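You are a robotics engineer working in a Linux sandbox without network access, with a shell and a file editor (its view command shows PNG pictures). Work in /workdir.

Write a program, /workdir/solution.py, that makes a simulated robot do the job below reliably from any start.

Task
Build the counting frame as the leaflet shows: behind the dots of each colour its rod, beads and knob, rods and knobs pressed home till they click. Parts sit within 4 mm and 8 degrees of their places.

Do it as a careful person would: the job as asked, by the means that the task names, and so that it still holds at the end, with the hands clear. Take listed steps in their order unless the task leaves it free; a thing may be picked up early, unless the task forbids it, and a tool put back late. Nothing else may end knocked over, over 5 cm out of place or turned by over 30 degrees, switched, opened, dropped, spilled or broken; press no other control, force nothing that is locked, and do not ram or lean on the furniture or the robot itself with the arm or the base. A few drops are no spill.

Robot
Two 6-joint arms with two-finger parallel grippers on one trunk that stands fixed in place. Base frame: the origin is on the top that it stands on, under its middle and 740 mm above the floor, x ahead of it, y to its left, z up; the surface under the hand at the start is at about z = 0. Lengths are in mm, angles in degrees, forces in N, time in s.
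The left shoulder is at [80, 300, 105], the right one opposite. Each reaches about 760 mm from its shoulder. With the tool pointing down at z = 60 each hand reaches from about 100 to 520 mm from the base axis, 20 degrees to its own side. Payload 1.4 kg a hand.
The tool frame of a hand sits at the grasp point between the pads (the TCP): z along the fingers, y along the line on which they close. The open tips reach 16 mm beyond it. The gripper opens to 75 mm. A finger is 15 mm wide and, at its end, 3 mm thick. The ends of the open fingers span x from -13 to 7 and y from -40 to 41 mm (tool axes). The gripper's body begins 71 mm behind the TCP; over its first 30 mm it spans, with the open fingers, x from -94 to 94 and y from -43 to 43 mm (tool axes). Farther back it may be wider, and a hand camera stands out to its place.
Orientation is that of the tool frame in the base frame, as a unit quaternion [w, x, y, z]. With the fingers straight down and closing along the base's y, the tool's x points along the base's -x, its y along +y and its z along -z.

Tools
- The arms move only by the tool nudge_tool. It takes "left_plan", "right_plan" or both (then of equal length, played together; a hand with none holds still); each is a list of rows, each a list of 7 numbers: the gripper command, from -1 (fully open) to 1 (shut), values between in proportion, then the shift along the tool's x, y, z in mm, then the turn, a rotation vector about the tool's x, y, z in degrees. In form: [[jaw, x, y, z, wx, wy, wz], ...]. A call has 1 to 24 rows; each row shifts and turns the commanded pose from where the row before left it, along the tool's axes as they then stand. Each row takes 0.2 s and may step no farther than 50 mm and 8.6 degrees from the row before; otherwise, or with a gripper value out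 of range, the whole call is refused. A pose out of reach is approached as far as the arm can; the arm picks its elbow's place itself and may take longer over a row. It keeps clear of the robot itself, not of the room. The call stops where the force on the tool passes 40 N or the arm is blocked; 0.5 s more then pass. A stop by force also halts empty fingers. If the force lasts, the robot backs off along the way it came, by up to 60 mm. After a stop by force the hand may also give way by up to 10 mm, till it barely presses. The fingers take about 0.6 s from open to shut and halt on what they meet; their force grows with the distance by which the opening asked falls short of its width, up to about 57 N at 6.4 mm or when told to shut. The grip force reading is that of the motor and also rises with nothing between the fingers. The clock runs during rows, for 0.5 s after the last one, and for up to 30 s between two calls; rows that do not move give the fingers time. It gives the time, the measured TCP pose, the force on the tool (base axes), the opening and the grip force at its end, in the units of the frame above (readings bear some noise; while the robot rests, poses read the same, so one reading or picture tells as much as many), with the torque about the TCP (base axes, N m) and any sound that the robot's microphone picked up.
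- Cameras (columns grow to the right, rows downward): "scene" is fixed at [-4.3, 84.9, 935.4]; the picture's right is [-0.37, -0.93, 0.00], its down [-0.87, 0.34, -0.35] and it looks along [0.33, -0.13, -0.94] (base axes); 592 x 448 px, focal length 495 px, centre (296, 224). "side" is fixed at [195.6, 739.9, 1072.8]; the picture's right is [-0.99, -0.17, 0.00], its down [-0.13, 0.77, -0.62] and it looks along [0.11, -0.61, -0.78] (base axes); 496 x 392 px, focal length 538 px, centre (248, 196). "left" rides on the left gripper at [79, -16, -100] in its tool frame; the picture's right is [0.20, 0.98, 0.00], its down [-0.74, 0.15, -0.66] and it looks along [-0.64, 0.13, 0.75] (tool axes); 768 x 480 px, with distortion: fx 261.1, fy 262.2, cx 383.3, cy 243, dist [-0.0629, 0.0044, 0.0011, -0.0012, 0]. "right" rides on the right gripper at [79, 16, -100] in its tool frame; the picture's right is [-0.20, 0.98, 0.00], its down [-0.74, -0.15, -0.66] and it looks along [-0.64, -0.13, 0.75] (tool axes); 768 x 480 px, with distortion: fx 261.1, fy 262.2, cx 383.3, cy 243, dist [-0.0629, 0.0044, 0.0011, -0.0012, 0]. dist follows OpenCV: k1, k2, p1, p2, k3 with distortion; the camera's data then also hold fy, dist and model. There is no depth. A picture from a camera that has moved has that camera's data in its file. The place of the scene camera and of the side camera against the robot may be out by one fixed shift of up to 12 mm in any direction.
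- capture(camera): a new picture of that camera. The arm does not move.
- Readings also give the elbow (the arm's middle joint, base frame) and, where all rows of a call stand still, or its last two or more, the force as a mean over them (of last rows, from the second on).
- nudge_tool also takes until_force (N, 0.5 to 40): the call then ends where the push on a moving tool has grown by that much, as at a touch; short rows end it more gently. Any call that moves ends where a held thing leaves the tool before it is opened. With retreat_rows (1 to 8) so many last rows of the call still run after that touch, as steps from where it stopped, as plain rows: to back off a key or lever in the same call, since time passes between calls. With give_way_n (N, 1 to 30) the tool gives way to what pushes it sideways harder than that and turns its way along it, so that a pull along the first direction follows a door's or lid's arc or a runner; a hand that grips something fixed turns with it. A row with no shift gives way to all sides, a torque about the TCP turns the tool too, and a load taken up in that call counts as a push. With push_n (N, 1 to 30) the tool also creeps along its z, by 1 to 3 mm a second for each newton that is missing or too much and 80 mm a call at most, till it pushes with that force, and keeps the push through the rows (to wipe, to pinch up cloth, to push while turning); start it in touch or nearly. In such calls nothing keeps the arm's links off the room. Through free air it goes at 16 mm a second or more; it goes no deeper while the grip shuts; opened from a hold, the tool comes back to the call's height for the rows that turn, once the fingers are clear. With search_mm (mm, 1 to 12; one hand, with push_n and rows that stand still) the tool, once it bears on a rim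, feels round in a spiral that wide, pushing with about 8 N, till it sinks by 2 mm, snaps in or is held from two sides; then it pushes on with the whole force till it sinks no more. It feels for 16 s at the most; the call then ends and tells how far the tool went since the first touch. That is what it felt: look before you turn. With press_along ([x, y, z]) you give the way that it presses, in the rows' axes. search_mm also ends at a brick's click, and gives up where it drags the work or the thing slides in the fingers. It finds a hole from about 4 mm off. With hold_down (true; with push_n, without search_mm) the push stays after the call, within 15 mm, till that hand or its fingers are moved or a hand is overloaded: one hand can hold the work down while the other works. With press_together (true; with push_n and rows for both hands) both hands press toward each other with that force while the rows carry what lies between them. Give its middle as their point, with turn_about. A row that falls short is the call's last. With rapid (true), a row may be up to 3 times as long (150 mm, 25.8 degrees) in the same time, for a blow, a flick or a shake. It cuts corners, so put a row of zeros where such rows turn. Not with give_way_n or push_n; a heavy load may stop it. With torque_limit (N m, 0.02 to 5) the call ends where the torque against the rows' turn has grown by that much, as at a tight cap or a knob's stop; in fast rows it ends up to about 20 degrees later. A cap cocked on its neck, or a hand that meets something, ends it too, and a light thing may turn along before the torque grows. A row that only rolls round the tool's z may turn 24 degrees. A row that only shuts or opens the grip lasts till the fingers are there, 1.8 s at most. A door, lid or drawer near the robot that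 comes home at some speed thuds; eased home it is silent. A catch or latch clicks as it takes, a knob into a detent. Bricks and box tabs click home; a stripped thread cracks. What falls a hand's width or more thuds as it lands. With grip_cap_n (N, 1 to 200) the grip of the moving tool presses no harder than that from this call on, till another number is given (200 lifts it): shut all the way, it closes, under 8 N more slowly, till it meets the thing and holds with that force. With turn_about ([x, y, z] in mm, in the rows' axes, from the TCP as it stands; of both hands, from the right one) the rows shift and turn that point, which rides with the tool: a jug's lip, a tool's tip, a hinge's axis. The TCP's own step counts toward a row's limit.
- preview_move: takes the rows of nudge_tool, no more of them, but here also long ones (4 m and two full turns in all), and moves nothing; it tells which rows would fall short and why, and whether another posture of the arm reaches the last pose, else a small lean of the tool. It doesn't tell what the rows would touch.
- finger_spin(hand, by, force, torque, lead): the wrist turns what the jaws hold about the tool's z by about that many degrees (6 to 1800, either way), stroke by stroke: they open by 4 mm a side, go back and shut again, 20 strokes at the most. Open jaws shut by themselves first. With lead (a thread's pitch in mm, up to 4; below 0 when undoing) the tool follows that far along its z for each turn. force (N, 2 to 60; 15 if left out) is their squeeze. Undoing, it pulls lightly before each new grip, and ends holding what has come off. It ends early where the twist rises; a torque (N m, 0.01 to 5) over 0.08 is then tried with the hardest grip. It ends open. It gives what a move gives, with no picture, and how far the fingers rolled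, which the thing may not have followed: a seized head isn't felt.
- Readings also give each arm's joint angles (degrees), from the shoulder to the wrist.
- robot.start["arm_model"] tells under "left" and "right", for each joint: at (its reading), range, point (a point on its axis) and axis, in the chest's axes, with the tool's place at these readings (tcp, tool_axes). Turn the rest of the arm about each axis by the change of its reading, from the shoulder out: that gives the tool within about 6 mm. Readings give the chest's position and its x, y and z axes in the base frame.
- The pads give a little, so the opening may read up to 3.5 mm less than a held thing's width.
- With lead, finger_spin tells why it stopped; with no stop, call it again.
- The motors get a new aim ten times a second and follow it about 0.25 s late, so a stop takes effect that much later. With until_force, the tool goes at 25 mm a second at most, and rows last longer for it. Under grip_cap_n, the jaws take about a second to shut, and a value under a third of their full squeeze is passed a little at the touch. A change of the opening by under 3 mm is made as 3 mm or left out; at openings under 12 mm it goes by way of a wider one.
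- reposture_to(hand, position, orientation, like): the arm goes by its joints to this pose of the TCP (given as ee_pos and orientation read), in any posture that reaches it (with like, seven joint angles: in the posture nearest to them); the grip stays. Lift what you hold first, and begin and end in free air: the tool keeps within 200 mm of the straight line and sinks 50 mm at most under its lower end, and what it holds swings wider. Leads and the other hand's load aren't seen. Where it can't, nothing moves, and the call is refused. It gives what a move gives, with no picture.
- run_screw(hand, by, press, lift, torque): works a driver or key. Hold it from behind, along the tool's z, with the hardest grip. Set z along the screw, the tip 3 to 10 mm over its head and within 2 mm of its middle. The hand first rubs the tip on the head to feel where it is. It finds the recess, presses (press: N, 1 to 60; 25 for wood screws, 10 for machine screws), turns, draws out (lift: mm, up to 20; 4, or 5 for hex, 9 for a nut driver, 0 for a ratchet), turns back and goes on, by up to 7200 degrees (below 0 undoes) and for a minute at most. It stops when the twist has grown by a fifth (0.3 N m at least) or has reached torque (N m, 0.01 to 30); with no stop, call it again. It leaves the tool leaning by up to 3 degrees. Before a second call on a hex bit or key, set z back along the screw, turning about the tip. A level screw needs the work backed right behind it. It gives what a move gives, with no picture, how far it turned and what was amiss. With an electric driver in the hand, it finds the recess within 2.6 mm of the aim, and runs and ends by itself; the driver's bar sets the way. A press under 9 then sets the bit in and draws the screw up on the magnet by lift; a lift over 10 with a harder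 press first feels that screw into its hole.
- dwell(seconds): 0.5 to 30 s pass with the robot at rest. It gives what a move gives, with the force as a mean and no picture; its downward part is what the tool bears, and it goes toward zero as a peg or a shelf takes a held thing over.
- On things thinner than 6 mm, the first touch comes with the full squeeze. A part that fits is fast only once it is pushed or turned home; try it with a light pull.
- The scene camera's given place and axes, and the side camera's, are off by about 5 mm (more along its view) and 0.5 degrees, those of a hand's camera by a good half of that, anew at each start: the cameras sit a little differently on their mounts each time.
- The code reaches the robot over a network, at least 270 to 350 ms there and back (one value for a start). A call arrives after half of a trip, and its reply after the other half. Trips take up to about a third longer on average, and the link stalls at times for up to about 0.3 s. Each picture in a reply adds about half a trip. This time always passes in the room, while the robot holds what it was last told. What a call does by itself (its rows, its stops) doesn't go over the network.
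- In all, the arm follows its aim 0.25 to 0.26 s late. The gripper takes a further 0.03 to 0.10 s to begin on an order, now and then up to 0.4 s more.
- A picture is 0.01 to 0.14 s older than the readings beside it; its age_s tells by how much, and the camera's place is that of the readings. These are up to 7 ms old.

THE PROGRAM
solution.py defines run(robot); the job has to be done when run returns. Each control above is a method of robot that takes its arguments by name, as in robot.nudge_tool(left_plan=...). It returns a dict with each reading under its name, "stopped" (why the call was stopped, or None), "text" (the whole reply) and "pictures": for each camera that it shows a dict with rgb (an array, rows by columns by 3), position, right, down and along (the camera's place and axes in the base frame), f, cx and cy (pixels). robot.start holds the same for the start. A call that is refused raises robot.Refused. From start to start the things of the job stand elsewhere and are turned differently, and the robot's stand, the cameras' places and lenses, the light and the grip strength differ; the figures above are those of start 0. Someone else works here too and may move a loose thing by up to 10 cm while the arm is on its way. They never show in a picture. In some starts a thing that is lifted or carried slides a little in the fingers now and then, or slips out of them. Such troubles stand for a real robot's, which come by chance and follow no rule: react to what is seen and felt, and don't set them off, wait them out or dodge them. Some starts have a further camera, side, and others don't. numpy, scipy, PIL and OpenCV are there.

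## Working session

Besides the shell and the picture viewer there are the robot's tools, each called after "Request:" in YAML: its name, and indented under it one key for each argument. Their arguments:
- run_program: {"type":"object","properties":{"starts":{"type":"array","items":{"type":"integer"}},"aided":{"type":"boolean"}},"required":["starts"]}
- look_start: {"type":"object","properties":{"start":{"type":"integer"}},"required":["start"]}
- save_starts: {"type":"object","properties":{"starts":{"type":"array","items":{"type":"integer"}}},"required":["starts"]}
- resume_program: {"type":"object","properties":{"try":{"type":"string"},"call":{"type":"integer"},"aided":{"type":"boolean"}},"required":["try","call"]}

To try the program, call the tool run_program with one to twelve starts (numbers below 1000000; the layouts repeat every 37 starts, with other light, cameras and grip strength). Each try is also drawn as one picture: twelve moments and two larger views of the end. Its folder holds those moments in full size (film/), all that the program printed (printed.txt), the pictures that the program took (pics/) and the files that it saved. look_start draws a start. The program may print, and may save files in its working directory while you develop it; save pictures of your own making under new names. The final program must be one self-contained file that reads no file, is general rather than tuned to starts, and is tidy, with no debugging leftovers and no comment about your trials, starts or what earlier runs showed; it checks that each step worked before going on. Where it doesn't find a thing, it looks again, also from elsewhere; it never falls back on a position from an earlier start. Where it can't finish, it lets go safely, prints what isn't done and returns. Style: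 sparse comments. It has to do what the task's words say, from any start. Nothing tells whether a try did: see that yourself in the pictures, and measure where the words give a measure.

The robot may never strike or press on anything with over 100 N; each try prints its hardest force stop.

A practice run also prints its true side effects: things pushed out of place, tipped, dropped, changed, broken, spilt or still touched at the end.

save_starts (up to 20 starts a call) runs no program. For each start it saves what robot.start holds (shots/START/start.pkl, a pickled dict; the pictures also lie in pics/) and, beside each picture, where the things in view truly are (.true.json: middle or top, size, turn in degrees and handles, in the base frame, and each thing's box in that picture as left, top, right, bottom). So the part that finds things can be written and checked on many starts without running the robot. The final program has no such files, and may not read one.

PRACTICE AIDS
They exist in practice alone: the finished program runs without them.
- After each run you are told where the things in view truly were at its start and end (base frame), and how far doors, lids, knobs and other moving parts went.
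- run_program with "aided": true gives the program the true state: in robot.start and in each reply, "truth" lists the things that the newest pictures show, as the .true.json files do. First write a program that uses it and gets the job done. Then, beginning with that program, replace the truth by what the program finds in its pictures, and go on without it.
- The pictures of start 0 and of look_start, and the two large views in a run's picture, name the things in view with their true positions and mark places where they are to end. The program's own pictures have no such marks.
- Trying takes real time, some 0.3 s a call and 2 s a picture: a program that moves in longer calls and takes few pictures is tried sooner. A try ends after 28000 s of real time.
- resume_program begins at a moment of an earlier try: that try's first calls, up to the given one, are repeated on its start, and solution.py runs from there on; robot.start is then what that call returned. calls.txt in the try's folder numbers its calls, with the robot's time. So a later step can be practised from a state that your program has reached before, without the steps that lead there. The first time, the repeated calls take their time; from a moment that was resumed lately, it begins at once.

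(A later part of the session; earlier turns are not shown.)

```bash
cd /workdir; cat p2_vision.py
```

```text
# ---------------------------------------------------------------- the parts (mm)

COLOURS = ("red", "yellow", "green", "blue")
BASE_HALF, BASE_TOP = np.array([145.0, 55.0]), 36.0
HOLE_RADIUS, HOLE_DEPTH = 6.3, 17.7
DOT_RADIUS, DOT_STEP, DOT_ROW = 4.7, 13.2, -37.0
ROD_RADIUS, PEG_RADIUS, PEG_LENGTH = 6.0, 4.0, 11.0
BEAD_RADIUS, BEAD_CORE, BEAD_HEIGHT = 22.5, 10.0, 34.0
KNOB_RADIUS = 14.6
TRAY_HALF, TRAY_FLOOR, TRAY_TOP, TRAY_WALL = np.array([154.0, 100.0]), 5.0, 22.0, 6.0
RACK_FLOOR, RACK_TOP = 9.0, 35.0


def socket(colour):
    return np.array([70.0 * COLOURS.index(colour) - 105, 7, BASE_TOP])


def beads_for(colour):
    return COLOURS.index(colour) + 1


def rod_length(colour):
    return 22 + BEAD_HEIGHT * beads_for(colour) + PEG_LENGTH


def dots(colour):
    n = beads_for(colour)
    return np.array([[socket(colour)[0] + (i - (n - 1) / 2) * DOT_STEP, DOT_ROW, BASE_TOP] for i in range(n)])


def lattice(*axes):
    """All combinations of values; each axis is given as (reach, step)."""
    values = [np.arange(-round(reach / step), round(reach / step) + 1) * step for reach, step in axes]
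    return np.array(list(itertools.product(*values)), float)


def spokes(n):
    a = np.arange(n) * 2 * np.pi / n
    return np.stack([np.cos(a), np.sin(a), 0 * a], 1)


# An outline is a list of (kind of pixel inside, points, outward normals), as seen from an eye.

def disc_outline(kind, centre, radius, n):
    return [(kind, centre + radius * spokes(n), spokes(n))]


def round_outline(kind, eye, radius, half_height, core=0.0, power=2.0, n=60):
    """A turned body whose profile is a superellipse of this power, set out from the axis by core."""
    across, dual = spokes(n) @ align(UP, unit(-eye)).T, power / (power - 1)
    axes, distance = np.array([radius - core, half_height]), max(norm(eye), 2 * radius)
    lean = np.full((n, 1), radius / distance)
    for _ in range(3):
        N = across * np.sqrt(1 - lean ** 2) + unit(eye) * lean
        u = np.c_[norm(N[:, :2], axis=1), abs(N[:, 2])] * axes
        u = (u / norm(u, dual, axis=1, keepdims=True)) ** (dual - 1) * axes
        P = (core + u[:, :1]) * unit(N * [1, 1, 0]) + u[:, 1:] * np.sign(N[:, 2:]) * UP
        lean = (P * N).sum(1, keepdims=True) / distance
    return [(kind, P, N)]


def bead_outline(colour, eye):
    return round_outline(colour, eye, BEAD_RADIUS, BEAD_HEIGHT / 2, BEAD_CORE)


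def knob_outline(colour, eye):
    """Its glossy rim mirrors the ground, so a knob looks smaller than it is, the more so the darker its colour."""
    return round_outline(colour, eye, *[KNOB_RADIUS - (1.2 if colour == "blue" else 0.6)] * 2, power=2.5, n=48)


def held_outline(part, width, eye):
    """A bead or knob between the fingers. The side toward the palm lies in deep shade, and a bead is squashed."""
    if part.kind == "knob":
        (_, P, N), = round_outline(part.colour, eye, KNOB_RADIUS - 0.2, KNOB_RADIUS - 0.2, power=2.5, n=72)
    else:
        (_, P, N), = part.outline(eye)
        P = P * [1, min((width + 2) / (2 * BEAD_RADIUS), 1), 1]
    shade = N[:, 0] > 0.3
    return [(part.colour, P[~shade], N[~shade]), ("dark", P[shade], N[shade])]


def tube_outline(kind, eye, foot, radius, low, high, ends, step=2.5):
    flat = (eye - foot) * [1, 1, 0]
    toward, s = unit(flat), min(radius / max(norm(flat), 1e-6), 1.0)
    heights = np.arange(low + 1.5, high - 1, step)[:, None] * UP
    out = []
    for side in (-1, 1):
        N = toward * s + side * np.sqrt(1 - s * s) * np.cross(UP, toward)
        out.append((kind, foot + radius * N + heights, np.tile(N, (len(heights), 1))))
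    for z, way in ends:
        ring = spokes(12) @ turn(2, heading(toward)).T
        N = ring[(ring @ toward) * (1 if (eye[2] - foot[2] - z) * way < 0 else -1) > 0.4]
        out.append((kind, foot + z * UP + radius * N, N))
    return out


def peg_outline(colour, eye, top=np.zeros(3)):
    neck = top - PEG_LENGTH * UP
    arc = spokes(16)[np.arange(-3, 4)] @ turn(2, heading(eye - top)).T
    above = eye[2] > neck[2]
    rim = (colour, neck + PEG_RADIUS * arc, UP - arc) if above else (colour, neck + ROD_RADIUS * arc, UP + 0 * arc)
    return tube_outline("wood", eye, top, PEG_RADIUS, -PEG_LENGTH, -1, [(-1, 1)], 1.5) + [rim, rim]


def rod_outline(colour, eye, foot=np.zeros(3), low=0.0, high=None):
    """A rod with its foot at this place, of whose shaft only the stretch from low to high shows."""
    length = rod_length(colour)
    return (tube_outline(colour, eye, foot, ROD_RADIUS, low, high or length - PEG_LENGTH, [(low, -1)] * 2)
            + peg_outline(colour, eye, foot + length * UP))


def box_outline(eye, half, top, corner):
    out = []
    for axis, side in itertools.product((0, 1), (-1, 1)):
        along = np.arange(corner - half[1 - axis], half[1 - axis] - corner + 1, 4.0)
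        P = np.zeros((len(along), 3))
        P[:, 1 - axis], P[:, axis] = along, side * half[axis]
        P[:, 2] = 0 if eye[axis] * side > half[axis] else top
        out.append(("wood", P, np.tile(side * np.eye(3)[axis], (len(P), 1))))
    return out


def tray_outline(eye):
    return box_outline(eye, TRAY_HALF, TRAY_TOP, 16)


def board_outline(eye, open_holes):
    out = box_outline(eye, BASE_HALF, BASE_TOP, 5)
    for colour in COLOURS:
        if colour in open_holes:
            out += disc_outline("hole", socket(colour), HOLE_RADIUS, 16)
        for dot in dots(colour):
            out += disc_outline(colour, dot, DOT_RADIUS, 8)
    return out


# A finger, level by level: z, the x of its slanting back, its inner and its outer y from the pad.
FINGER = np.array([[14, -6, 0.6, 2.5], [0, -17, 0.2, 4.9], [-13.7, -27, 0.7, 7.3], [-43, -58, 3, 19.8],
                   [-55, -80, 3.5, 24.6], [-68, -94, 3.5, 24.6]])
FINGER_FRONT = 7.0


def finger_at(z):
    return [np.interp(-z, -FINGER[:, 0], FINGER[:, i]) for i in (1, 2, 3)]


def finger_outline(width, eye):
    out = []
    z = np.arange(11.0, -44, -2)
    back, inner, outer = finger_at(z)
    for side in (-1, 1):
        way = np.tile([0.0, side, 0], (len(z), 1))
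        out.append(("dark", np.c_[0 * z + FINGER_FRONT, side * (width / 2 + outer), z], way))
        out.append(("dark", np.c_[back, side * (width / 2 + inner), z][z > -30], -way[z > -30]))
        out.append(("dark", np.tile([FINGER_FRONT, side * (width / 2 + 1.4), 13.7], (4, 1)), np.tile(UP, (4, 1))))
    return out


def hand_hulls(width):
    hulls = [np.array(list(itertools.product((-94, 7), (-62, 62), (-62, -99))), float)]
    for side, i in itertools.product((-1, 1), range(len(FINGER) - 1)):
        hulls.append(np.array([[x, side * (width / 2 + y), z] for z, back, inner, outer in FINGER[i:i + 2]
                               for x in (back, FINGER_FRONT) for y in (inner, outer)]))
    return hulls


def string(a, b, radius, step):
    """Balls (x, y, z, radius) in a row from a to b."""
    a, b = np.asarray(a, float), np.asarray(b, float)
    P = np.linspace(a, b, 2 + int(norm(b - a) / step))
    return np.c_[P, np.full(len(P), radius)]


def moved(T, balls):
    return np.c_[apply(T, balls[:, :3]), balls[:, 3]]


@functools.lru_cache(None)
def hand_balls(width, camera):
    balls, camera = [], np.array(camera)
    for side, z in itertools.product((-1, 1), np.arange(13.0, -66, -8.5)):
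        back, inner, outer = finger_at(z)
        r, y = (outer - inner) / 2, side * (width + inner + outer) / 2
        balls.append(string([back + r, y, z], [FINGER_FRONT - r, y, z], r, 9 + r))
    for y, z in itertools.product(np.linspace(-37, 37, 6), (-72, -90)):
        balls.append(string([-86, y, z], [-1, y, z], 10, 16))
    return np.vstack(balls + [string([-45, 0, -110], [-45, 0, -200], 33, 25),
                              string([-10, 0, -135], camera + [10, 0, -14], 12, 16), [[*camera + [10, 0, -12], 25]]])


class Part:
    """A rod, bead or knob. T is the pose of a rod's foot, or of the middle of a bead or knob."""
    RADIUS = {"rod": ROD_RADIUS, "bead": BEAD_RADIUS, "knob": KNOB_RADIUS}
    BELOW = {"rod": 0.0, "bead": BEAD_HEIGHT / 2, "knob": KNOB_RADIUS}

    def __init__(self, kind, colour, T=np.eye(4)):
        self.kind, self.colour, self.T = kind, colour, T
        self.name, self.radius, self.below = colour + " " + kind, self.RADIUS[kind], self.BELOW[kind]

    @property
    def place(self):
        return self.T[:3, 3]

    @property
    def tip(self):
        return apply(self.T, -self.below * UP)

    def at(self, T):
        return Part(self.kind, self.colour, T)

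    def outline(self, eye):
        return {"rod": rod_outline, "bead": bead_outline, "knob": knob_outline}[self.kind](self.colour, eye)

    def balls(self):
        if self.kind == "rod":
            return moved(self.T, string(5 * UP, (rod_length(self.colour) - 5) * UP, ROD_RADIUS + 0.5, 8))
        return np.array([[*self.place, self.radius]])

    def hull(self, eye):
        return apply(self.T, np.vstack([P for _, P, _ in self.outline(apply(inv(self.T), eye))]))


# ---------------------------------------------------------------- pictures

TABLE_CHROMA = np.array([-0.09, -0.22])
CELL = 3.0
GROUND = np.stack(np.meshgrid(np.arange(20, 620, CELL), np.arange(-800, 560, CELL), [0.0], indexing="ij"), -1)[:, :, 0]


def balanced(chroma):
    """Chroma without the picture's colour cast, which the green table gives away."""
    off, cast = chroma[::4, ::4].reshape(-1, 2) - TABLE_CHROMA, np.zeros(2)
    for reach in (0.12, 0.08, 0.05):
        table = (abs(off - cast) < [reach, 1.4 * reach]).all(1) & (off.sum(1) < 0.1)
        if table.mean() > 0.04:
            cast = np.median(off[table], 0)
    return chroma - cast.astype(np.float32)


class Fit:
    """A fitted pose, in the camera's frame (X) and the base frame (T), and how many outline points bear it out."""

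    def __init__(self, X, T, information, seen, found):
        self.X, self.T, self.information, self.seen, self.found = X, T, information, seen.sum(), found.sum()
        self.share, self.shown = self.found / max(self.seen, 1), seen.mean()


class View:
    """A picture, its pixels sorted into kinds, and outlines fitted to it."""

    def __init__(self, picture):
        self.focal = np.array([picture["f"], picture.get("fy", picture["f"])])
        self.middle = np.array([picture["cx"], picture["cy"]]) - 0.5
        self.dist = np.array(picture.get("dist", np.zeros(5)), float)
        axes = np.c_[picture["right"], picture["down"], picture["along"]]
        self.T = pose(picture["position"], Rotation.from_matrix(axes).as_matrix())
        self.raw = picture["rgb"]  #DBG
        self.rgb = cv2.GaussianBlur(np.asarray(picture["rgb"], np.float32), (0, 0), 0.6)
        log, value = np.log(self.rgb + 8), self.rgb.max(2)
        self.chroma = balanced(log[..., ::2] - log[..., 1:2])
        r, b = self.chroma[..., 0], self.chroma[..., 1]
        maps = {"red": ramp(r, 0.5, 0.8) * ramp(b, -0.75, -0.55),
                "yellow": ramp(-b, 0.7, 1.0) * ramp(r, -0.15, 0) * ramp(-r, -0.7, -0.5),
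                "green": ramp(-r - b / 2, 0.28, 0.55) * ramp(-b, 0.1, 0.3) * ramp(-r, -0.08, 0.08),
                "blue": ramp(b - r, 0.05, 0.5) * ramp(b, -0.05, 0.12),
                "dark": 1.5 * np.log(160 / np.clip(value, 30, 160)),
                "hole": 1 - ramp(value / cv2.medianBlur(value.astype(np.uint8), 61).clip(1), 0.5, 0.8)}
        maps["wood"] = ramp(r - b, 0.26, 0.4) * ramp(r, 0.01, 0.09) * (1 - maps["red"]) * (1 - maps["yellow"])
        self.maps = {kind: m.astype(np.float32) for kind, m in maps.items()}
        self.shape, self.soft = value.shape, {}
        self.clear = np.ones(self.shape, np.float32)

    def pixel(self, P):
        z = np.maximum(P[..., 2], 1e-3)
        x, y = P[..., 0] / z, P[..., 1] / z
        k1, k2, p1, p2, _ = self.dist
        r2 = np.minimum(x * x + y * y, 9)
        gain = 1 + k1 * r2 + k2 * r2 * r2
        u = x * gain + 2 * p1 * x * y + p2 * (r2 + 2 * x * x)
        v = y * gain + p1 * (r2 + 2 * y * y) + 2 * p2 * x * y
        return np.clip(np.stack([u, v], -1) * self.focal + self.middle, -3000, 3000)

    def project(self, points):
        return self.pixel(apply(inv(self.T), points))

    @staticmethod
    def sample(image, uv):
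        uv = np.asarray(uv, np.float32)
        flat = uv.reshape(-1, uv.shape[-2], 2)
        return cv2.remap(image, flat, None, cv2.INTER_LINEAR).reshape(uv.shape[:-1] + image.shape[2:])

    def ground(self, image, z):
        """The image as a map of the table, for things at this height."""
        return self.sample(image, self.project(GROUND + z * UP))

    def hide(self, hulls, margin=2):
        """Leave out the pixels that these convex things (points in the base frame) cover."""
        mask = np.ones(self.shape, np.uint8)
        for P in hulls:
            P = apply(inv(self.T), P)
            P = P[P[:, 2] > 5]
            if len(P) > 2:
                cv2.fillConvexPoly(mask, cv2.convexHull(np.rint(self.pixel(P)).astype(np.int32)), 0)
        view = copy.copy(self)
        view.clear = self.clear * cv2.erode(mask, np.ones((2 * margin + 1,) * 2))
        return view

    def whole(self):
        view = copy.copy(self)
        view.clear = np.ones_like(self.clear)
        return view

    def without(self, parts):
        return self.hide([part.hull(self.T[:3, 3]) for part in parts])

    def painted(self, part):
        """The share of the part's colour where it ought to show, or 0 if little of that is in view."""
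        outside = self.whole().hide([part.hull(self.T[:3, 3])], 0).clear
        inside = cv2.erode(1 - outside, np.ones((3, 3))) > 0
        shown = inside & (self.clear > 0)
        return (self.maps[part.colour][shown] > 0.4).mean() if shown.sum() > max(0.25 * inside.sum(), 20) else 0

    def edges(self, kind, P, N, reach):
        """How far outward the true edge lies from each outline point, and how a shift of the point moves it."""
        uv = self.pixel(P)
        along = unit(self.pixel(P + 0.1 * unit(np.cross(N, P))) - uv)
        out = along[:, ::-1] * [1, -1]
        slope = np.stack([((self.pixel(P + 0.01 * e) - uv) * out).sum(1) * 100 for e in np.eye(3)], 1)
        flip = np.sign((slope * N).sum(1))[:, None]
        out, slope = out * flip, slope * flip
        steps, k = np.arange(-reach - 2.5, reach + 2.6, 0.5), 5
        inside = self.sample(self.maps[kind], uv[:, None] + steps[:, None] * out[:, None])
        total = np.cumsum(np.pad(inside, ((0, 0), (1, 0))), 1)
        i = np.arange(k, len(steps) - k)
        contrast = (total[:, i] - total[:, i - k] - total[:, i + k + 1] + total[:, i + 1]) / k
        best = np.argmax(contrast - 0.15 * abs(steps[i]) / reach, 1)
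        offset, near = steps[i][best], np.arange(-2.5, 2.6, 0.5)
        for _ in range(2):
            spots = uv[:, None] + (offset[:, None] + near)[..., None] * out[:, None]
            colours = self.sample(self.rgb, spots) ** 2 / 128
            a, b = colours[:, :2].mean(1), colours[:, -2:].mean(1)
            noise = 9 * np.eye(3) + 0.02 * (a[:, :, None] * a[:, None] + b[:, :, None] * b[:, None])
            probe = np.linalg.solve(noise, (a - b)[..., None])[..., 0]
            mix = ((colours - b[:, None]) * probe[:, None]).sum(2) / np.maximum(((a - b) * probe).sum(1), 1e-3)[:, None]
            offset = offset + np.clip((np.clip(mix[:, 1:-1], -0.1, 1.1).mean(1) - 0.5) * 4.5, -1.5, 1.5)
        seen = (self.sample(self.clear, uv[:, None] + near[:, None] * out[:, None]).min(1) > 0.99) & (P[:, 2] > 20)
        found = seen & (contrast.max(1) > 0.35) & (self.sample(self.clear, spots).min(1) > 0.99)
        return offset, slope, seen, found

    def fit(self, outline, T, spread, start=None, reaches=(6, 4, 2, 2), swell=0.02):
        """Lay outline(eye) on the picture's edges, beginning at the pose start, if one is given.

        spread is the doubt in the pose T (mm, degrees), swell that in how fat the thing looks (pixels)."""
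        prior = np.diag(np.r_[spread, swell] ** -2.0)
        X0, X = inv(self.T) @ T, inv(self.T) @ (T if start is None else start)
        for reach in reaches:
            parts, rows = {}, []
            for kind, P, N in outline(inv(X)[:3, 3]):
                parts.setdefault(kind, []).append(np.c_[P, N])
            for kind, pieces in parts.items():
                P, N = np.hsplit(np.vstack(pieces), 2)
                if len(P):
                    offset, slope, seen, found = self.edges(kind, apply(X, P), N @ X[:3, :3].T, reach)
                    slope = slope @ X[:3, :3]
                    rows.append(np.c_[slope, np.radians(np.cross(P, slope)), np.ones(len(P)), offset, seen, found])
            rows = np.vstack(rows)
            J, (offset, seen, found) = rows[:, :7], rows[:, 7:].T
            drift, x = np.r_[twist(inv(X0) @ X), 0], np.zeros(7)
            for k in range(8):
                weight = found / (1 + ((offset - J @ x) / max(0.8, reach * 0.85 ** k)) ** 2) ** 2
                information = J.T @ (J * weight[:, None])
                x = np.linalg.solve(information + prior, J.T @ (weight * offset) - prior @ drift)
            X = X @ pose(x[:3], rotation(x[3:6]))
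        self.swell = x[6], np.sqrt(np.average((offset - J @ x) ** 2, weights=weight + 1e-9))  #DBG
        return Fit(X, self.T @ X, information[:6, :6], seen, found * (abs(offset - J @ x) < 1.3))

    def match(self, outline, poses, gap):
        """How well the outline matches at each of many poses near one another; gap is in pixels."""
        score, poses = np.zeros(len(poses)), inv(self.T) @ poses
        for kind, P, N in outline(inv(poses[len(poses) // 2])[:3, 3]):
            if len(P):
                if kind not in self.soft:
                    self.soft[kind] = cv2.GaussianBlur(self.maps[kind], (0, 0), 1.5)
                uv, beyond = (self.pixel(Q @ poses[:, :3, :3].transpose(0, 2, 1) + poses[:, None, :3, 3])
                              for Q in (P, P + 0.1 * N))
                a, b = (uv + d * unit(beyond - uv) for d in (-gap, gap))
                step = np.tanh(self.sample(self.soft[kind], a) - self.sample(self.soft[kind], b))
                score += (step * self.sample(self.clear, a) * self.sample(self.clear, b)).sum(1)
        return score

    def best_of(self, outline, poses, gap=3.5):
        return poses[np.argmax(self.match(outline, poses, gap))]

    def swung(self, T, reach, step, roll=0):
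        """The poses that T would have if the camera were turned by up to so many degrees."""
        swings = pose([0, 0, 0], rotation(lattice((reach, step), (reach, step), (roll, 3))))
        return self.T @ swings @ inv(self.T) @ T

    def search(self, outline, T, spread, guesses, tries):
        """The best of the fits that begin at the best few guesses, each well apart from the others."""
        score, fits = self.match(outline, guesses, 3.5), []
        spots = self.project(guesses[:, :3, 3])
        while len(fits) < tries and not any(fit.share > 0.9 for fit in fits):
            best = score.argmax()
            fits.append(self.fit(outline, T, spread, guesses[best], (8, 5, 3, 2, 2), 0.3))
            score[norm(spots - spots[best], axis=1) < 10] = -np.inf
        return max(fits, key=lambda fit: fit.found * fit.share)


def flat(x, y, yaw):
    return pose(np.stack([x, y, 0 * np.asarray(x)], -1), turn(2, yaw))


def on_table(T):
    return flat(T[0, 3], T[1, 3], heading(T[:3, 0]))


def around(T, reach, step, swing=(0, 1)):
    """Poses on the level round T, and turned by up to the swing."""
    return T @ flat(*lattice((reach, step), (reach, step), swing).T)


def peaks(score, least, most):
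    """Cells of the highest local peaks of a map."""
    cells = np.argwhere((score >= cv2.dilate(score, np.ones((9, 9)))) & (score > least))
    return [tuple(cell) for cell in sorted(cells, key=lambda cell: -score[tuple(cell)])[:most]]


def blur(image, mm):
    return cv2.GaussianBlur(image, (0, 0), mm / CELL)


def sight_racked(view, rod, lean=3.0):
    """Fit a rod that stands in the rack, where it can lean a little."""
    sunk = RACK_TOP - RACK_FLOOR
    T, G = rod.T @ pose(sunk * UP), lattice((10, 2), (10, 2), (lean, 3), (lean, 3))
    guesses = T @ pose(G[:, :3] * [1, 1, 0], turn(0, G[:, 2]) @ turn(1, G[:, 3]))
    outline = functools.partial(rod_outline, rod.colour, foot=-sunk * UP, low=sunk)
    fit = view.fit(outline, T, [8, 8, 1, lean, lean, 0.01], view.best_of(outline, guesses), swell=1)
    fit.T = fit.T @ pose(-sunk * UP)
    return fit


def sight_loose(view, part, reach=10):
    if part.kind == "rod":
        return sight_racked(view, part, 1.4)
    start = view.best_of(part.outline, around(part.T, reach, 2))
    return view.fit(part.outline, part.T, [8, 8, 2, 0.3, 0.3, 0.01], start, (5, 3, 2), 0.15 if part.kind == "bead" else 0.5)


def spot_parts(view):
    """Loose parts in a picture, each with a rating of the sighting."""
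    found = []
    for kind, colour in itertools.product(Part.RADIUS, COLOURS):
        part = Part(kind, colour)
        rest = RACK_FLOOR if kind == "rod" else TRAY_FLOOR + part.below
        heights = np.arange(RACK_TOP + 5, rod_length(colour) - 5, 9) if kind == "rod" else [rest]
        painted = np.mean([view.ground(view.maps[colour] * view.clear, z) for z in heights], 0)
        for cell in peaks(blur(painted, 0.6 * part.radius) - blur(painted, 1.5 * part.radius), 0.15, 7):
            T = pose(GROUND[cell] + rest * UP)
            sight = view.T[:3, 3] - T[:3, 3]
            if sight[2] > 0.4 * norm(sight):
                fit = sight_loose(view, part.at(T), 6)
                if fit.shown > 0.55 and fit.share > 0.66 and abs(fit.T[2, 3] - rest) < 7:
                    found.append((fit.share * fit.shown - norm(sight) / 4000, part.at(pose([*fit.T[:2, 3], rest]))))
    return found


def spot_board(view, outline, headings=np.arange(0, 360, 2.0)):
    """Search a picture for the board. Returns the best fit, or None."""
    maps = {kind: blur(view.ground(view.maps[kind], BASE_TOP), 2) for kind in COLOURS + ("wood", "hole")}
    corners = lattice((140, 35), (50, 25), (0, 1))
    rim = corners[(abs(corners[:, :2]) == [140, 50]).any(1)]
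    marks = [("wood", rim * [0.97, 0.92, 0], 2.0), ("wood", rim * [1.1, 1.28, 0], -2.0),
             ("hole", np.array([socket(colour) for colour in COLOURS]), 1.0)]
    marks += [(colour, dots(colour), 0.2 * beads_for(colour)) for colour in COLOURS]
    cells = np.argwhere(blur(maps["wood"], 12) > 0.3)
    best, yaws = np.zeros(GROUND.shape[:2], np.float32), np.zeros(GROUND.shape[:2])
    padded = {kind: np.pad(image, 70) for kind, image in maps.items()}
    for yaw in headings:
        score = 0
        for kind, P, weight in marks:
            offsets = np.rint(P @ turn(2, yaw).T / CELL).astype(int)[:, :2] + 70
            stride = [padded[kind].shape[1], 1]
            score = score + weight * padded[kind].take((offsets @ stride)[:, None] + cells @ stride).mean(0)
        better = tuple(cells[score > best[tuple(cells.T)]].T)
        yaws[better] = yaw
        np.maximum.at(best, tuple(cells.T), score)
    fits = [view.fit(outline, flat(*GROUND[cell][:2], yaws[cell]), [8, 8, 4, 1, 1, 3]) for cell in peaks(best, 1.5, 3)]
    return max([fit for fit in fits if fit.found > 110 and fit.share > 0.5], key=lambda fit: fit.found, default=None)


def spot_wall(view, board):
    """The y of the wall on the right, where the table's colour ends."""
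    chroma, clear = view.ground(view.chroma, 0), view.ground(view.clear, 0) > 0.99
    near = clear & (norm(GROUND - board[:3, 3], axis=2) < 220) & (view.ground(view.maps["wood"], 0) < 0.1)
    table = np.median(chroma[near], 0)
    bare = clear & (abs(blur(chroma, 3) - table) < [0.06, 0.15]).all(2)
    end = GROUND[0, np.argmax(cv2.erode(bare.astype(np.uint8), np.ones((7, 1))).sum(0) > 15), 1]
    return min(end, board[1, 3] - 200)


def spot_tray(views, near):
    T = flat(near[0], near[1], 0)
    fits = [view.search(tray_outline, T, [50, 50, 0.1, 0.1, 0.1, 20], around(T, 55, 5, (24, 2)), 3) for view in views]
    return max([fit for fit in fits if fit.found > 70 and fit.share > 0.6], key=lambda fit: fit.found, default=None)
```

```bash
cd /workdir; grep -n "cap\|def grip\|def send\|gripping" bak/b31/p3_arm.py bak/b31/p5_job.py bak/b31/p6_work.py; cat t29.py; cat t26.py; cat dbg.py; ls runs | tail -30
```

```text
bak/b31/p3_arm.py:65:    def gripping(self):
bak/b31/p3_arm.py:97:    def send(self, aims, **options):
bak/b31/p3_arm.py:198:    def grip(self, opening, rows=5, **options):
bak/b31/p3_arm.py:205:        view = View(self.robot.capture(camera=self.side)["pictures"][self.side])
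bak/b31/p5_job.py:35:def grip_height(part):
bak/b31/p5_job.py:73:        view = View(self.robot.capture(camera=camera)["pictures"][camera])
bak/b31/p6_work.py:17:        if not arm.gripping:
bak/b31/p6_work.py:136:        arm.grip(0, 8, grip_cap_n=SQUEEZE[part.kind])
bak/b31/p6_work.py:138:        if not arm.gripping or arm.width > 2 * part.radius + 4:
bak/b31/p6_work.py:271:            if not arm.gripping or miss[2] > -4 or norm(miss[:2]) > 9:
bak/b31/p6_work.py:293:                if arm.held and arm.gripping:
bak/b31/p6_work.py:320:            if arm.opening == 0 and not (arm.held and arm.gripping):
import pickle,sys,glob,numpy as np
for run in map(int,sys.argv[1:]):
  for d in sorted(glob.glob(f'runs/{run:03d}_start*/calls.pkl')):
    C=pickle.load(open(d,'rb'));cur=[];print(d[5:16])
    for c in C:
        if c[2] in (45,39.5): cur.append(c)
        elif cur:
            s=[];last=None
            for x in cur:
                k=(x[2],x[3])
                if k!=last or x[7]: s.append('%s%.1f/%.1f%s'%('' if last and last[0]==x[2] else '(%g)'%x[2],x[3],x[4],'*' if any('left the' in t for t in x[7]) else ''))
                last=k
            print('  ',cur[0][0],cur[0][1][0],*s,'end %.1f'%cur[-1][4],len(cur));cur=[]
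import re,glob,sys,numpy as np
np.set_printoptions(precision=1,suppress=True,linewidth=200)
run=int(sys.argv[1]);R=[]
for d in sorted(glob.glob(f'runs/{run:03d}_start*/debug.txt')):
    for blk in open(d).read().split('\n== ')[1:]:
        h=blk.split('\n')[0].split()
        if h[1]!='bead': continue
        f=lambda p:[np.array(x.split(),float) for x in re.findall(p,blk)]
        ho,th,dn,q=f(r'hover \[(.*?)\]'),f(r'thread \[(.*?)\]'),f(r'down \[(.*?)\]'),f(r'fit burden.*?\[(.*?)\]')
        if th: R.append(np.r_[ho[0],ho[-1],th[0],dn[0] if dn else [np.nan]*3,q[0][2],float(h[6])])
R=np.array(R);ok=~np.isnan(R[:,9])
for n,i in (('hover1',0),('hover2',3),('thread',6),('down',9)):
    print(n,*[np.percentile(R[ok,i+k],[0,10,50,90,100]) for k in range(3)])
print('elbow',np.percentile(R[:,12],[0,5,10,50,90]),'tilt',np.percentile(R[:,13],[0,10,50,90,100]),len(R),ok.sum())
print(R[R[:,12]<60])
exec(''.join(open(f).read() for f in ('p1_geom.py','xd.py','p2_vision.py','p3_arm.py','p4_room.py','p5_job.py','p6_work.py')))
from mont import load,S
from ana import grid
import glob,pickle
def log(run,s='*'):
    L=pickle.load(open(glob.glob(f'runs/{run:03d}_start{s}/log.pkl')[0],'rb'))
    return L
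def bgr(e): return cv2.imdecode(np.frombuffer(e['png'],np.uint8),1)
def view(e):
    T=e['T'];return View(dict(rgb=bgr(e)[...,::-1],f=e['focal'][0],fy=e['focal'][1],cx=e['middle'][0]+.5,cy=e['middle'][1]+.5,dist=e['dist'],right=T[:3,0],down=T[:3,1],along=T[:3,2],position=T[:3,3]))
def crop(e,box,k): return cv2.resize(np.ascontiguousarray(bgr(e)[box[1]:box[3],box[0]:box[2]]),None,fx=k,fy=k,interpolation=cv2.INTER_CUBIC if k>1 else cv2.INTER_AREA)
def draw(v,im,outline,T,col=(255,0,255),k=1,o=(0,0)):
    for kind,P,N in outline(apply(inv(T),v.T[:3,3])):
        if len(P):
          for u in (v.project(apply(T,P))-o+.5)*k-.5: cv2.circle(im,tuple(np.rint(u*8).astype(int).tolist()),8,col,-1,cv2.LINE_AA,3)
def sheet(L,box=None,k=.55,n=3,name='v/a.png'):
    ims=[]
    for e in L:
        im=crop(e,box,k) if box else cv2.resize(bgr(e),(int(768*k),int(480*k)),interpolation=cv2.INTER_AREA)
        cv2.putText(im,e['tag'],(4,16),0,.5,(255,0,255),2);ims.append(im)
    cv2.imwrite(name,grid(ims,n))
import json,os
def pics(run,s,cam=None):
    fs=sorted([f for f in glob.glob(f'runs/{run:03d}_start{s}/pics/*.json') if '/000_' not in f and 'true' not in f],key=lambda f:int(os.path.basename(f).split('_')[0]))
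    return [f for f in fs if cam is None or any(c in os.path.basename(f) for c in cam)]
def pic(f):
    j=json.load(open(f));j['rgb']=cv2.imread(f[:-4]+'png')[...,::-1];return j
class Mock:
    def __init__(s,n): s.start=pickle.load(open(f'shots/{n}/start.pkl','rb'))
def replay(arm,f,mount0):
    """view with the arm set to the readings of picture file f"""
    j=pic(f);v=View(j);arm.read=arm.kin.inverse(v.T@inv(mount0));arm.aim=arm.read.copy();arm.play=np.zeros(6)
    v.T=arm.kin.forward(arm.read+arm.bend(arm.read))@arm.lens()
    return v.hide([apply(v.T@inv(arm.lens()),P) for P in hand_hulls(arm.width)],3)
025_start7
025_start8
026_start2
027_start2
028_start2
029_start34
030_start10
030_start11
030_start12
030_start14
030_start15
030_start16
030_start19
030_start9
031_start10
031_start12
031_start14
031_start16
031_start19
031_start20
031_start21
031_start9
032_start14
032_start16
032_start19
032_start20
032_start21
032_start22
032_start24
032_start9
```

```bash
cd /workdir; cat p1_geom.py; cat t17.py t24.py t25.py t16.py t19.py
```

```text
import collections
import contextlib
import copy
import functools
import itertools

import cv2
import numpy as np
from scipy.optimize import least_squares
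from scipy.sparse.csgraph import dijkstra
from scipy.spatial.distance import cdist
from scipy.spatial.transform import Rotation

inv = np.linalg.inv
norm = np.linalg.norm
UP = np.array([0.0, 0.0, 1.0])
DOWNWARD = np.diag([-1.0, 1.0, -1.0])


# ---------------------------------------------------------------- geometry

def unit(v):
    return v / np.maximum(norm(v, axis=-1, keepdims=True), 1e-9)


def ramp(x, a, b):
    return np.clip((x - a) / (b - a), 0, 1)


def turn(axis, degrees):
    a = np.radians(degrees)
    R = np.zeros(np.shape(a) + (3, 3))
    i, j = (axis + 1) % 3, (axis + 2) % 3
    R[..., axis, axis] = 1
    R[..., i, i] = R[..., j, j] = np.cos(a)
    R[..., j, i] = np.sin(a)
    R[..., i, j] = -np.sin(a)
    return R


def rotation(vector):
    return Rotation.from_rotvec(vector, degrees=True).as_matrix()


def rotvec(R):
    return Rotation.from_matrix(R).as_rotvec(degrees=True)


def pose(p, R=np.eye(3)):
    p = np.asarray(p, float)
    T = np.zeros(np.broadcast_shapes(p.shape[:-1], R.shape[:-2]) + (4, 4))
    T[..., :3, :3] = R
    T[..., :3, 3] = p
    T[..., 3, 3] = 1
    return T


def twist(T):
    return np.r_[T[:3, 3], rotvec(T[:3, :3])]


def apply(T, P):
    return np.asarray(P, float) @ T[:3, :3].T + T[:3, 3]


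def shifted(T, by):
    return pose(T[..., :3, 3] + by, T[..., :3, :3])


def align(a, b):
    """The smallest rotation that takes direction a to direction b."""
    c = np.cross(a, b)
    return rotation(unit(c) * np.degrees(np.arctan2(norm(c), a @ b)))


def angle(a, b):
    return np.degrees(np.arctan2(norm(np.cross(a, b)), a @ b))


def heading(v):
    return np.degrees(np.arctan2(v[..., 1], v[..., 0]))


def box_gap(out):
    """Signed distance to a box, from how far a point lies beyond its faces."""
    return norm(np.maximum(out, 0), axis=-1) + np.minimum(out.max(-1), 0)


def attitude(yaw, tilt):
    """Tool axes with level jaws, the fingers tilted from straight down toward the yaw."""
    return turn(2, yaw) @ turn(1, -np.asarray(tilt, float)) @ DOWNWARD


class Kinematics:
    """Closed-form model of one arm. Joints: heading, shoulder, elbow, wrist pitch, wrist lean, roll."""
    LOW = np.array([-145.0, -88, 37, -88, -88, -118])
    HIGH = np.array([145.0, 118, 175, 88, 88, 118])

    def __init__(self, model, chest):
        T, points = np.eye(4), []
        for at, to, p, axis in zip(model["at"], (0, 0, 0, 90, 90, 90, 0), model["point"], model["axis"]):
            points.append(apply(T, p) + chest)
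            R = rotation(unit(np.array(axis, float)) * (to - at))
            T = T @ pose(p - R @ p, R)
        foot, shoulder, _, elbow, wrist, lean, roll = points
        self.shoulder = shoulder - [foot[0], shoulder[1], 0]
        self.foot = foot * [1, 1, 0]
        centre = np.array([roll[0], foot[1], lean[2]])
        self.links = np.array([elbow - shoulder, wrist - elbow, centre - wrist]) * [1, 0, 1]
        self.centre = DOWNWARD @ (centre - apply(T, model["tcp"]) - chest) * [1, 0, 1]

    def chain(self, q):
        """Tool pose, the places of shoulder, elbow, wrist and wrist centre, and the wrist's axes."""
        q = np.asarray(q, float)
        Z = turn(2, q[..., 0])
        points = [self.foot + Z @ self.shoulder]
        for link, pitch in zip(self.links, np.moveaxis(np.cumsum(q[..., 1:4], -1) - [0, 90, 180], -1, 0)):
            wrist = Z @ turn(1, pitch)
            points.append(points[-1] + wrist @ link)
        R = wrist @ turn(0, q[..., 4]) @ turn(2, q[..., 5]) @ DOWNWARD
        return pose(points[-1] - R @ self.centre, R), np.stack(points, -2), wrist

    def forward(self, q):
        return self.chain(q)[0]

    def inverse(self, T):
        """Joints for a tool pose; nan where the arm is too short."""
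        R = T[..., :3, :3]
        centre = T[..., :3, 3] + R @ self.centre - self.foot
        yaw = heading(centre)
        back = turn(2, -yaw)
        M = back @ R @ DOWNWARD
        pitch = np.degrees(np.arctan2(M[..., 0, 2], M[..., 2, 2]))
        lean = np.degrees(np.arcsin(np.clip(-M[..., 1, 2], -1, 1)))
        roll = np.degrees(np.arctan2(M[..., 1, 0], M[..., 1, 1]))
        w = (back @ centre[..., None])[..., 0] - turn(1, pitch) @ self.links[2] - self.shoulder
        a, b = norm(self.links[:2], axis=1)
        d = np.hypot(w[..., 0], w[..., 2])
        with np.errstate(invalid="ignore", divide="ignore"):
            upper = np.arctan2(w[..., 0], w[..., 2]) - np.arccos((a * a + d * d - b * b) / (2 * a * d))
            fore = upper + np.arccos((d * d - a * a - b * b) / (2 * a * b))
        rest = np.degrees(np.arctan2(self.links[:2, 0], self.links[:2, 2]))
        q2, q23 = np.degrees(upper) - rest[0], np.degrees(fore) - rest[1] + 90
        return np.stack([yaw, q2, q23 - q2, pitch + 180 - q23, lean, roll], -1)

    def room(self, q):
        """Degrees to the nearest joint limit, or to where the wrist would pass over the arm's foot."""
        ahead = self.chain(q * [0, 1, 1, 1, 1, 1])[1][..., 3:, 0] - self.foot[0]
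        return np.nan_to_num(np.concatenate([q - self.LOW, self.HIGH - q, (ahead - 45) / 3], -1), nan=-99).min(-1)

    def loads(self, q):
        """Gravity's torque on each joint (N m)."""
        T, P, wrist = self.chain(q)
        middles = np.concatenate([(P[..., :3, :] + P[..., 1:, :]) / 2, (T @ [-42, 0, -120, 1])[..., None, :3]], -2)
        weights = np.array([1.5, 1.0, 0.45, 0.9])[:, None] * UP * -0.0098
        out = np.zeros(np.shape(q))
        for j in range(4):
            moment = np.cross(middles[..., j:, :] - P[..., j, None, :], weights[j:]).sum(-2)
            out[..., j + 1] = (moment * wrist[..., int(j < 3)]).sum(-1)
        return out

    def jacobian(self, q, point):
        """Millimetres per degree of each joint, of a point given in the tool's frame."""
        q = q[..., None, :]
        return (self.forward(q + 0.01 * np.eye(6)) - self.forward(q))[..., :3, :] @ np.r_[point, 1] * 100
from dbg import *
import sys
np.set_printoptions(precision=1,suppress=True,linewidth=200)
run=int(sys.argv[1]);verbose=sys.argv[2:] 
D={}
for d in sorted(glob.glob(f'runs/{run:03d}_start*/log.pkl')):
    s=int(d.split('start')[1].split('/')[0]);L=pickle.load(open(d,'rb'));name=None
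    for e in L:
        tr=e['truth']
        if not tr: continue
        if isinstance(tr,dict): tr=tr['things']
        m=e['more']
        def find(n,near):
            c=[t for t in tr if t['name'].replace('dough ','')==n]
            return min(c,key=lambda t:norm(np.array(t['centre'])-near)) if c else None
        if e['tag'].startswith('part'):
            p=Part(*e['what']);t=find(p.name,p.place)
            if t and p.kind!='rod': D.setdefault('part '+p.kind,[]).append(np.r_[p.place-t['centre'],(e['tool'][:3,3]-t['centre'])[2]])
        if 'top' not in m: continue
        colour,kind=e['tag'].split()[1:3];held=Part(kind,colour,e['tool']@e['held'])
        mid=apply(held.T,rod_length(colour)/2*UP) if kind=='rod' else held.place
        t=find(held.name,mid);b=find('counting frame base',mid)
        if not t or not b: continue
        if kind=='rod': top_true=apply(flat(*b['centre'][:2],b['yaw']),socket(colour)) if False else None
        r=find(colour+' rod',mid)
        if kind!='rod' and not r: continue
        if kind=='rod':
            fin=[find2 for e2 in L[::-1] if e2['truth'] for find2 in (e2['truth']['things'] if isinstance(e2['truth'],dict) else e2['truth']) if find2['name']==held.name][0]
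            top_true=np.array([*fin['centre'][:2],36.])
        else: top_true=np.array([*r['centre'][:2],rod_top(colour)[2]])
        A=m['E'][:3,:3]
        true=(np.array(t['centre'])-top_true)@A;est=(mid-m['top'][:3,3])@A;est0=(mid-m['top0'][:3,3])@A
        tilt=angle(e['tool'][:3,2],-UP)
        if norm(true[:2])<25 and true[2]-(rod_length(colour)/2 if kind=='rod' else held.below)<16:
            D.setdefault(e['tag'].split()[0]+' '+kind,[]).append(np.r_[est-true,est0-true,tilt,t['tilt'],s])
            if str(s) in verbose and kind in verbose: print(s,e['time'],e['tag'],'true',true,'err',est-true,'tilt %.0f'%tilt,t['tilt'],'w',e['width'])
for k,v in D.items():
    v=np.array(v);print(k,len(v),'mean',v.mean(0),'sd',v.std(0),'max',abs(v).max(0)[:3])
pickle.dump(D,open('v/D.pkl','wb'))
import re,glob,sys
run=int(sys.argv[1])
for kind in sys.argv[2:]:
  for d in sorted(glob.glob(f'runs/{run:03d}_start*/debug.txt')):
    t=open(d).read()
    for blk in t.split('\n== ')[1:]:
        h=blk.split('\n')[0].split()
        if h[1]!=kind: continue
        f=lambda p:[re.sub(r'\s+',' ',x).strip() for x in re.findall(p,blk)]
        to,sl,en,pr,ho=f(r'  touch \[(.*?)\]'),f(r'slid \[(.*?)\]'),f(r'END \w+ \[(.*?)\]'),f(r'press (\d+ [\d.]+)'),f(r'home \[(.*?)\]')
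        if to: print(d.split('start')[1][:2],h[0][0],'t'+h[6],'|',to[0],'|',sl[:1] and sl[0],'|',en[:1] and en[0],'|',len(to),pr[-1:],ho)
import sys
run=int(sys.argv[1])
for s in sys.argv[2:]:
    print('---',s)
    for b in open(f'runs/{run:03d}_start{s}/debug.txt').read().split('\n== ')[1:]:
        if 'TROUBLE' in b:
            L=[' '.join(l.split())[:110] for l in b.split('\n') if not l.startswith(('  peg','stock','  board')) and 'head pan' not in l]
            print(' ; '.join(L[:26]))
import pickle,sys,numpy as np,glob
run,s,t0,t1=int(sys.argv[1]),int(sys.argv[2]),float(sys.argv[3]),float(sys.argv[4])
for c in pickle.load(open(f'runs/{run:03d}_start{s}/calls.pkl','rb')):
    if t0<=c[0]<=t1: print(c[0],c[1],'cmd',c[2],'w',c[3],'g',c[4],'F',c[5],'p',c[6],[x[:70] for x in c[7]])
from dbg import *
import sys
run,s,i0,i1=map(int,sys.argv[1:5]);box=eval(sys.argv[5]) if len(sys.argv)>5 else (180,0,600,340);k=float(sys.argv[6]) if len(sys.argv)>6 else 1.1
L=log(run,s);ims=[]
for i,e in list(enumerate(L))[i0:i1]:
    if bgr(e).shape[1]!=768: continue
    v=view(e);im=crop(e,box,k);m=e['more']
    if e['held'] is not None:
        c,kind=e['tag'].split()[1:3] if len(e['tag'].split())>2 else ('red','bead');p=Part(kind,c,e['tool']@e['held']);draw(v,im,p.outline,p.T,k=k,o=box[:2])
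    elif e['what']: p=Part(*e['what']);draw(v,im,p.outline,p.T,k=k,o=box[:2])
    if 'site' in m:
        draw(v,im,lambda eye:board_outline(eye,COLOURS),m['site'],(255,255,0),k=k,o=box[:2])
        if kind!='rod': draw(v,im,lambda eye:peg_outline(c,eye),m['top'],(0,255,255),k=k,o=box[:2])
        print(i,e['time'],e['tag'],'held',twist(inv(m['taken'])@e['held']) if 'taken' in m else '','site',twist(m['site']),'tip',apply(inv(m['top']),p.tip))
    cv2.putText(im,'%d %s'%(i,e['tag']),(4,16),0,.5,(255,0,255),2);ims.append(im)
cv2.imwrite('v/a.png',grid(ims,int(sys.argv[7]) if len(sys.argv)>7 else 4))
```

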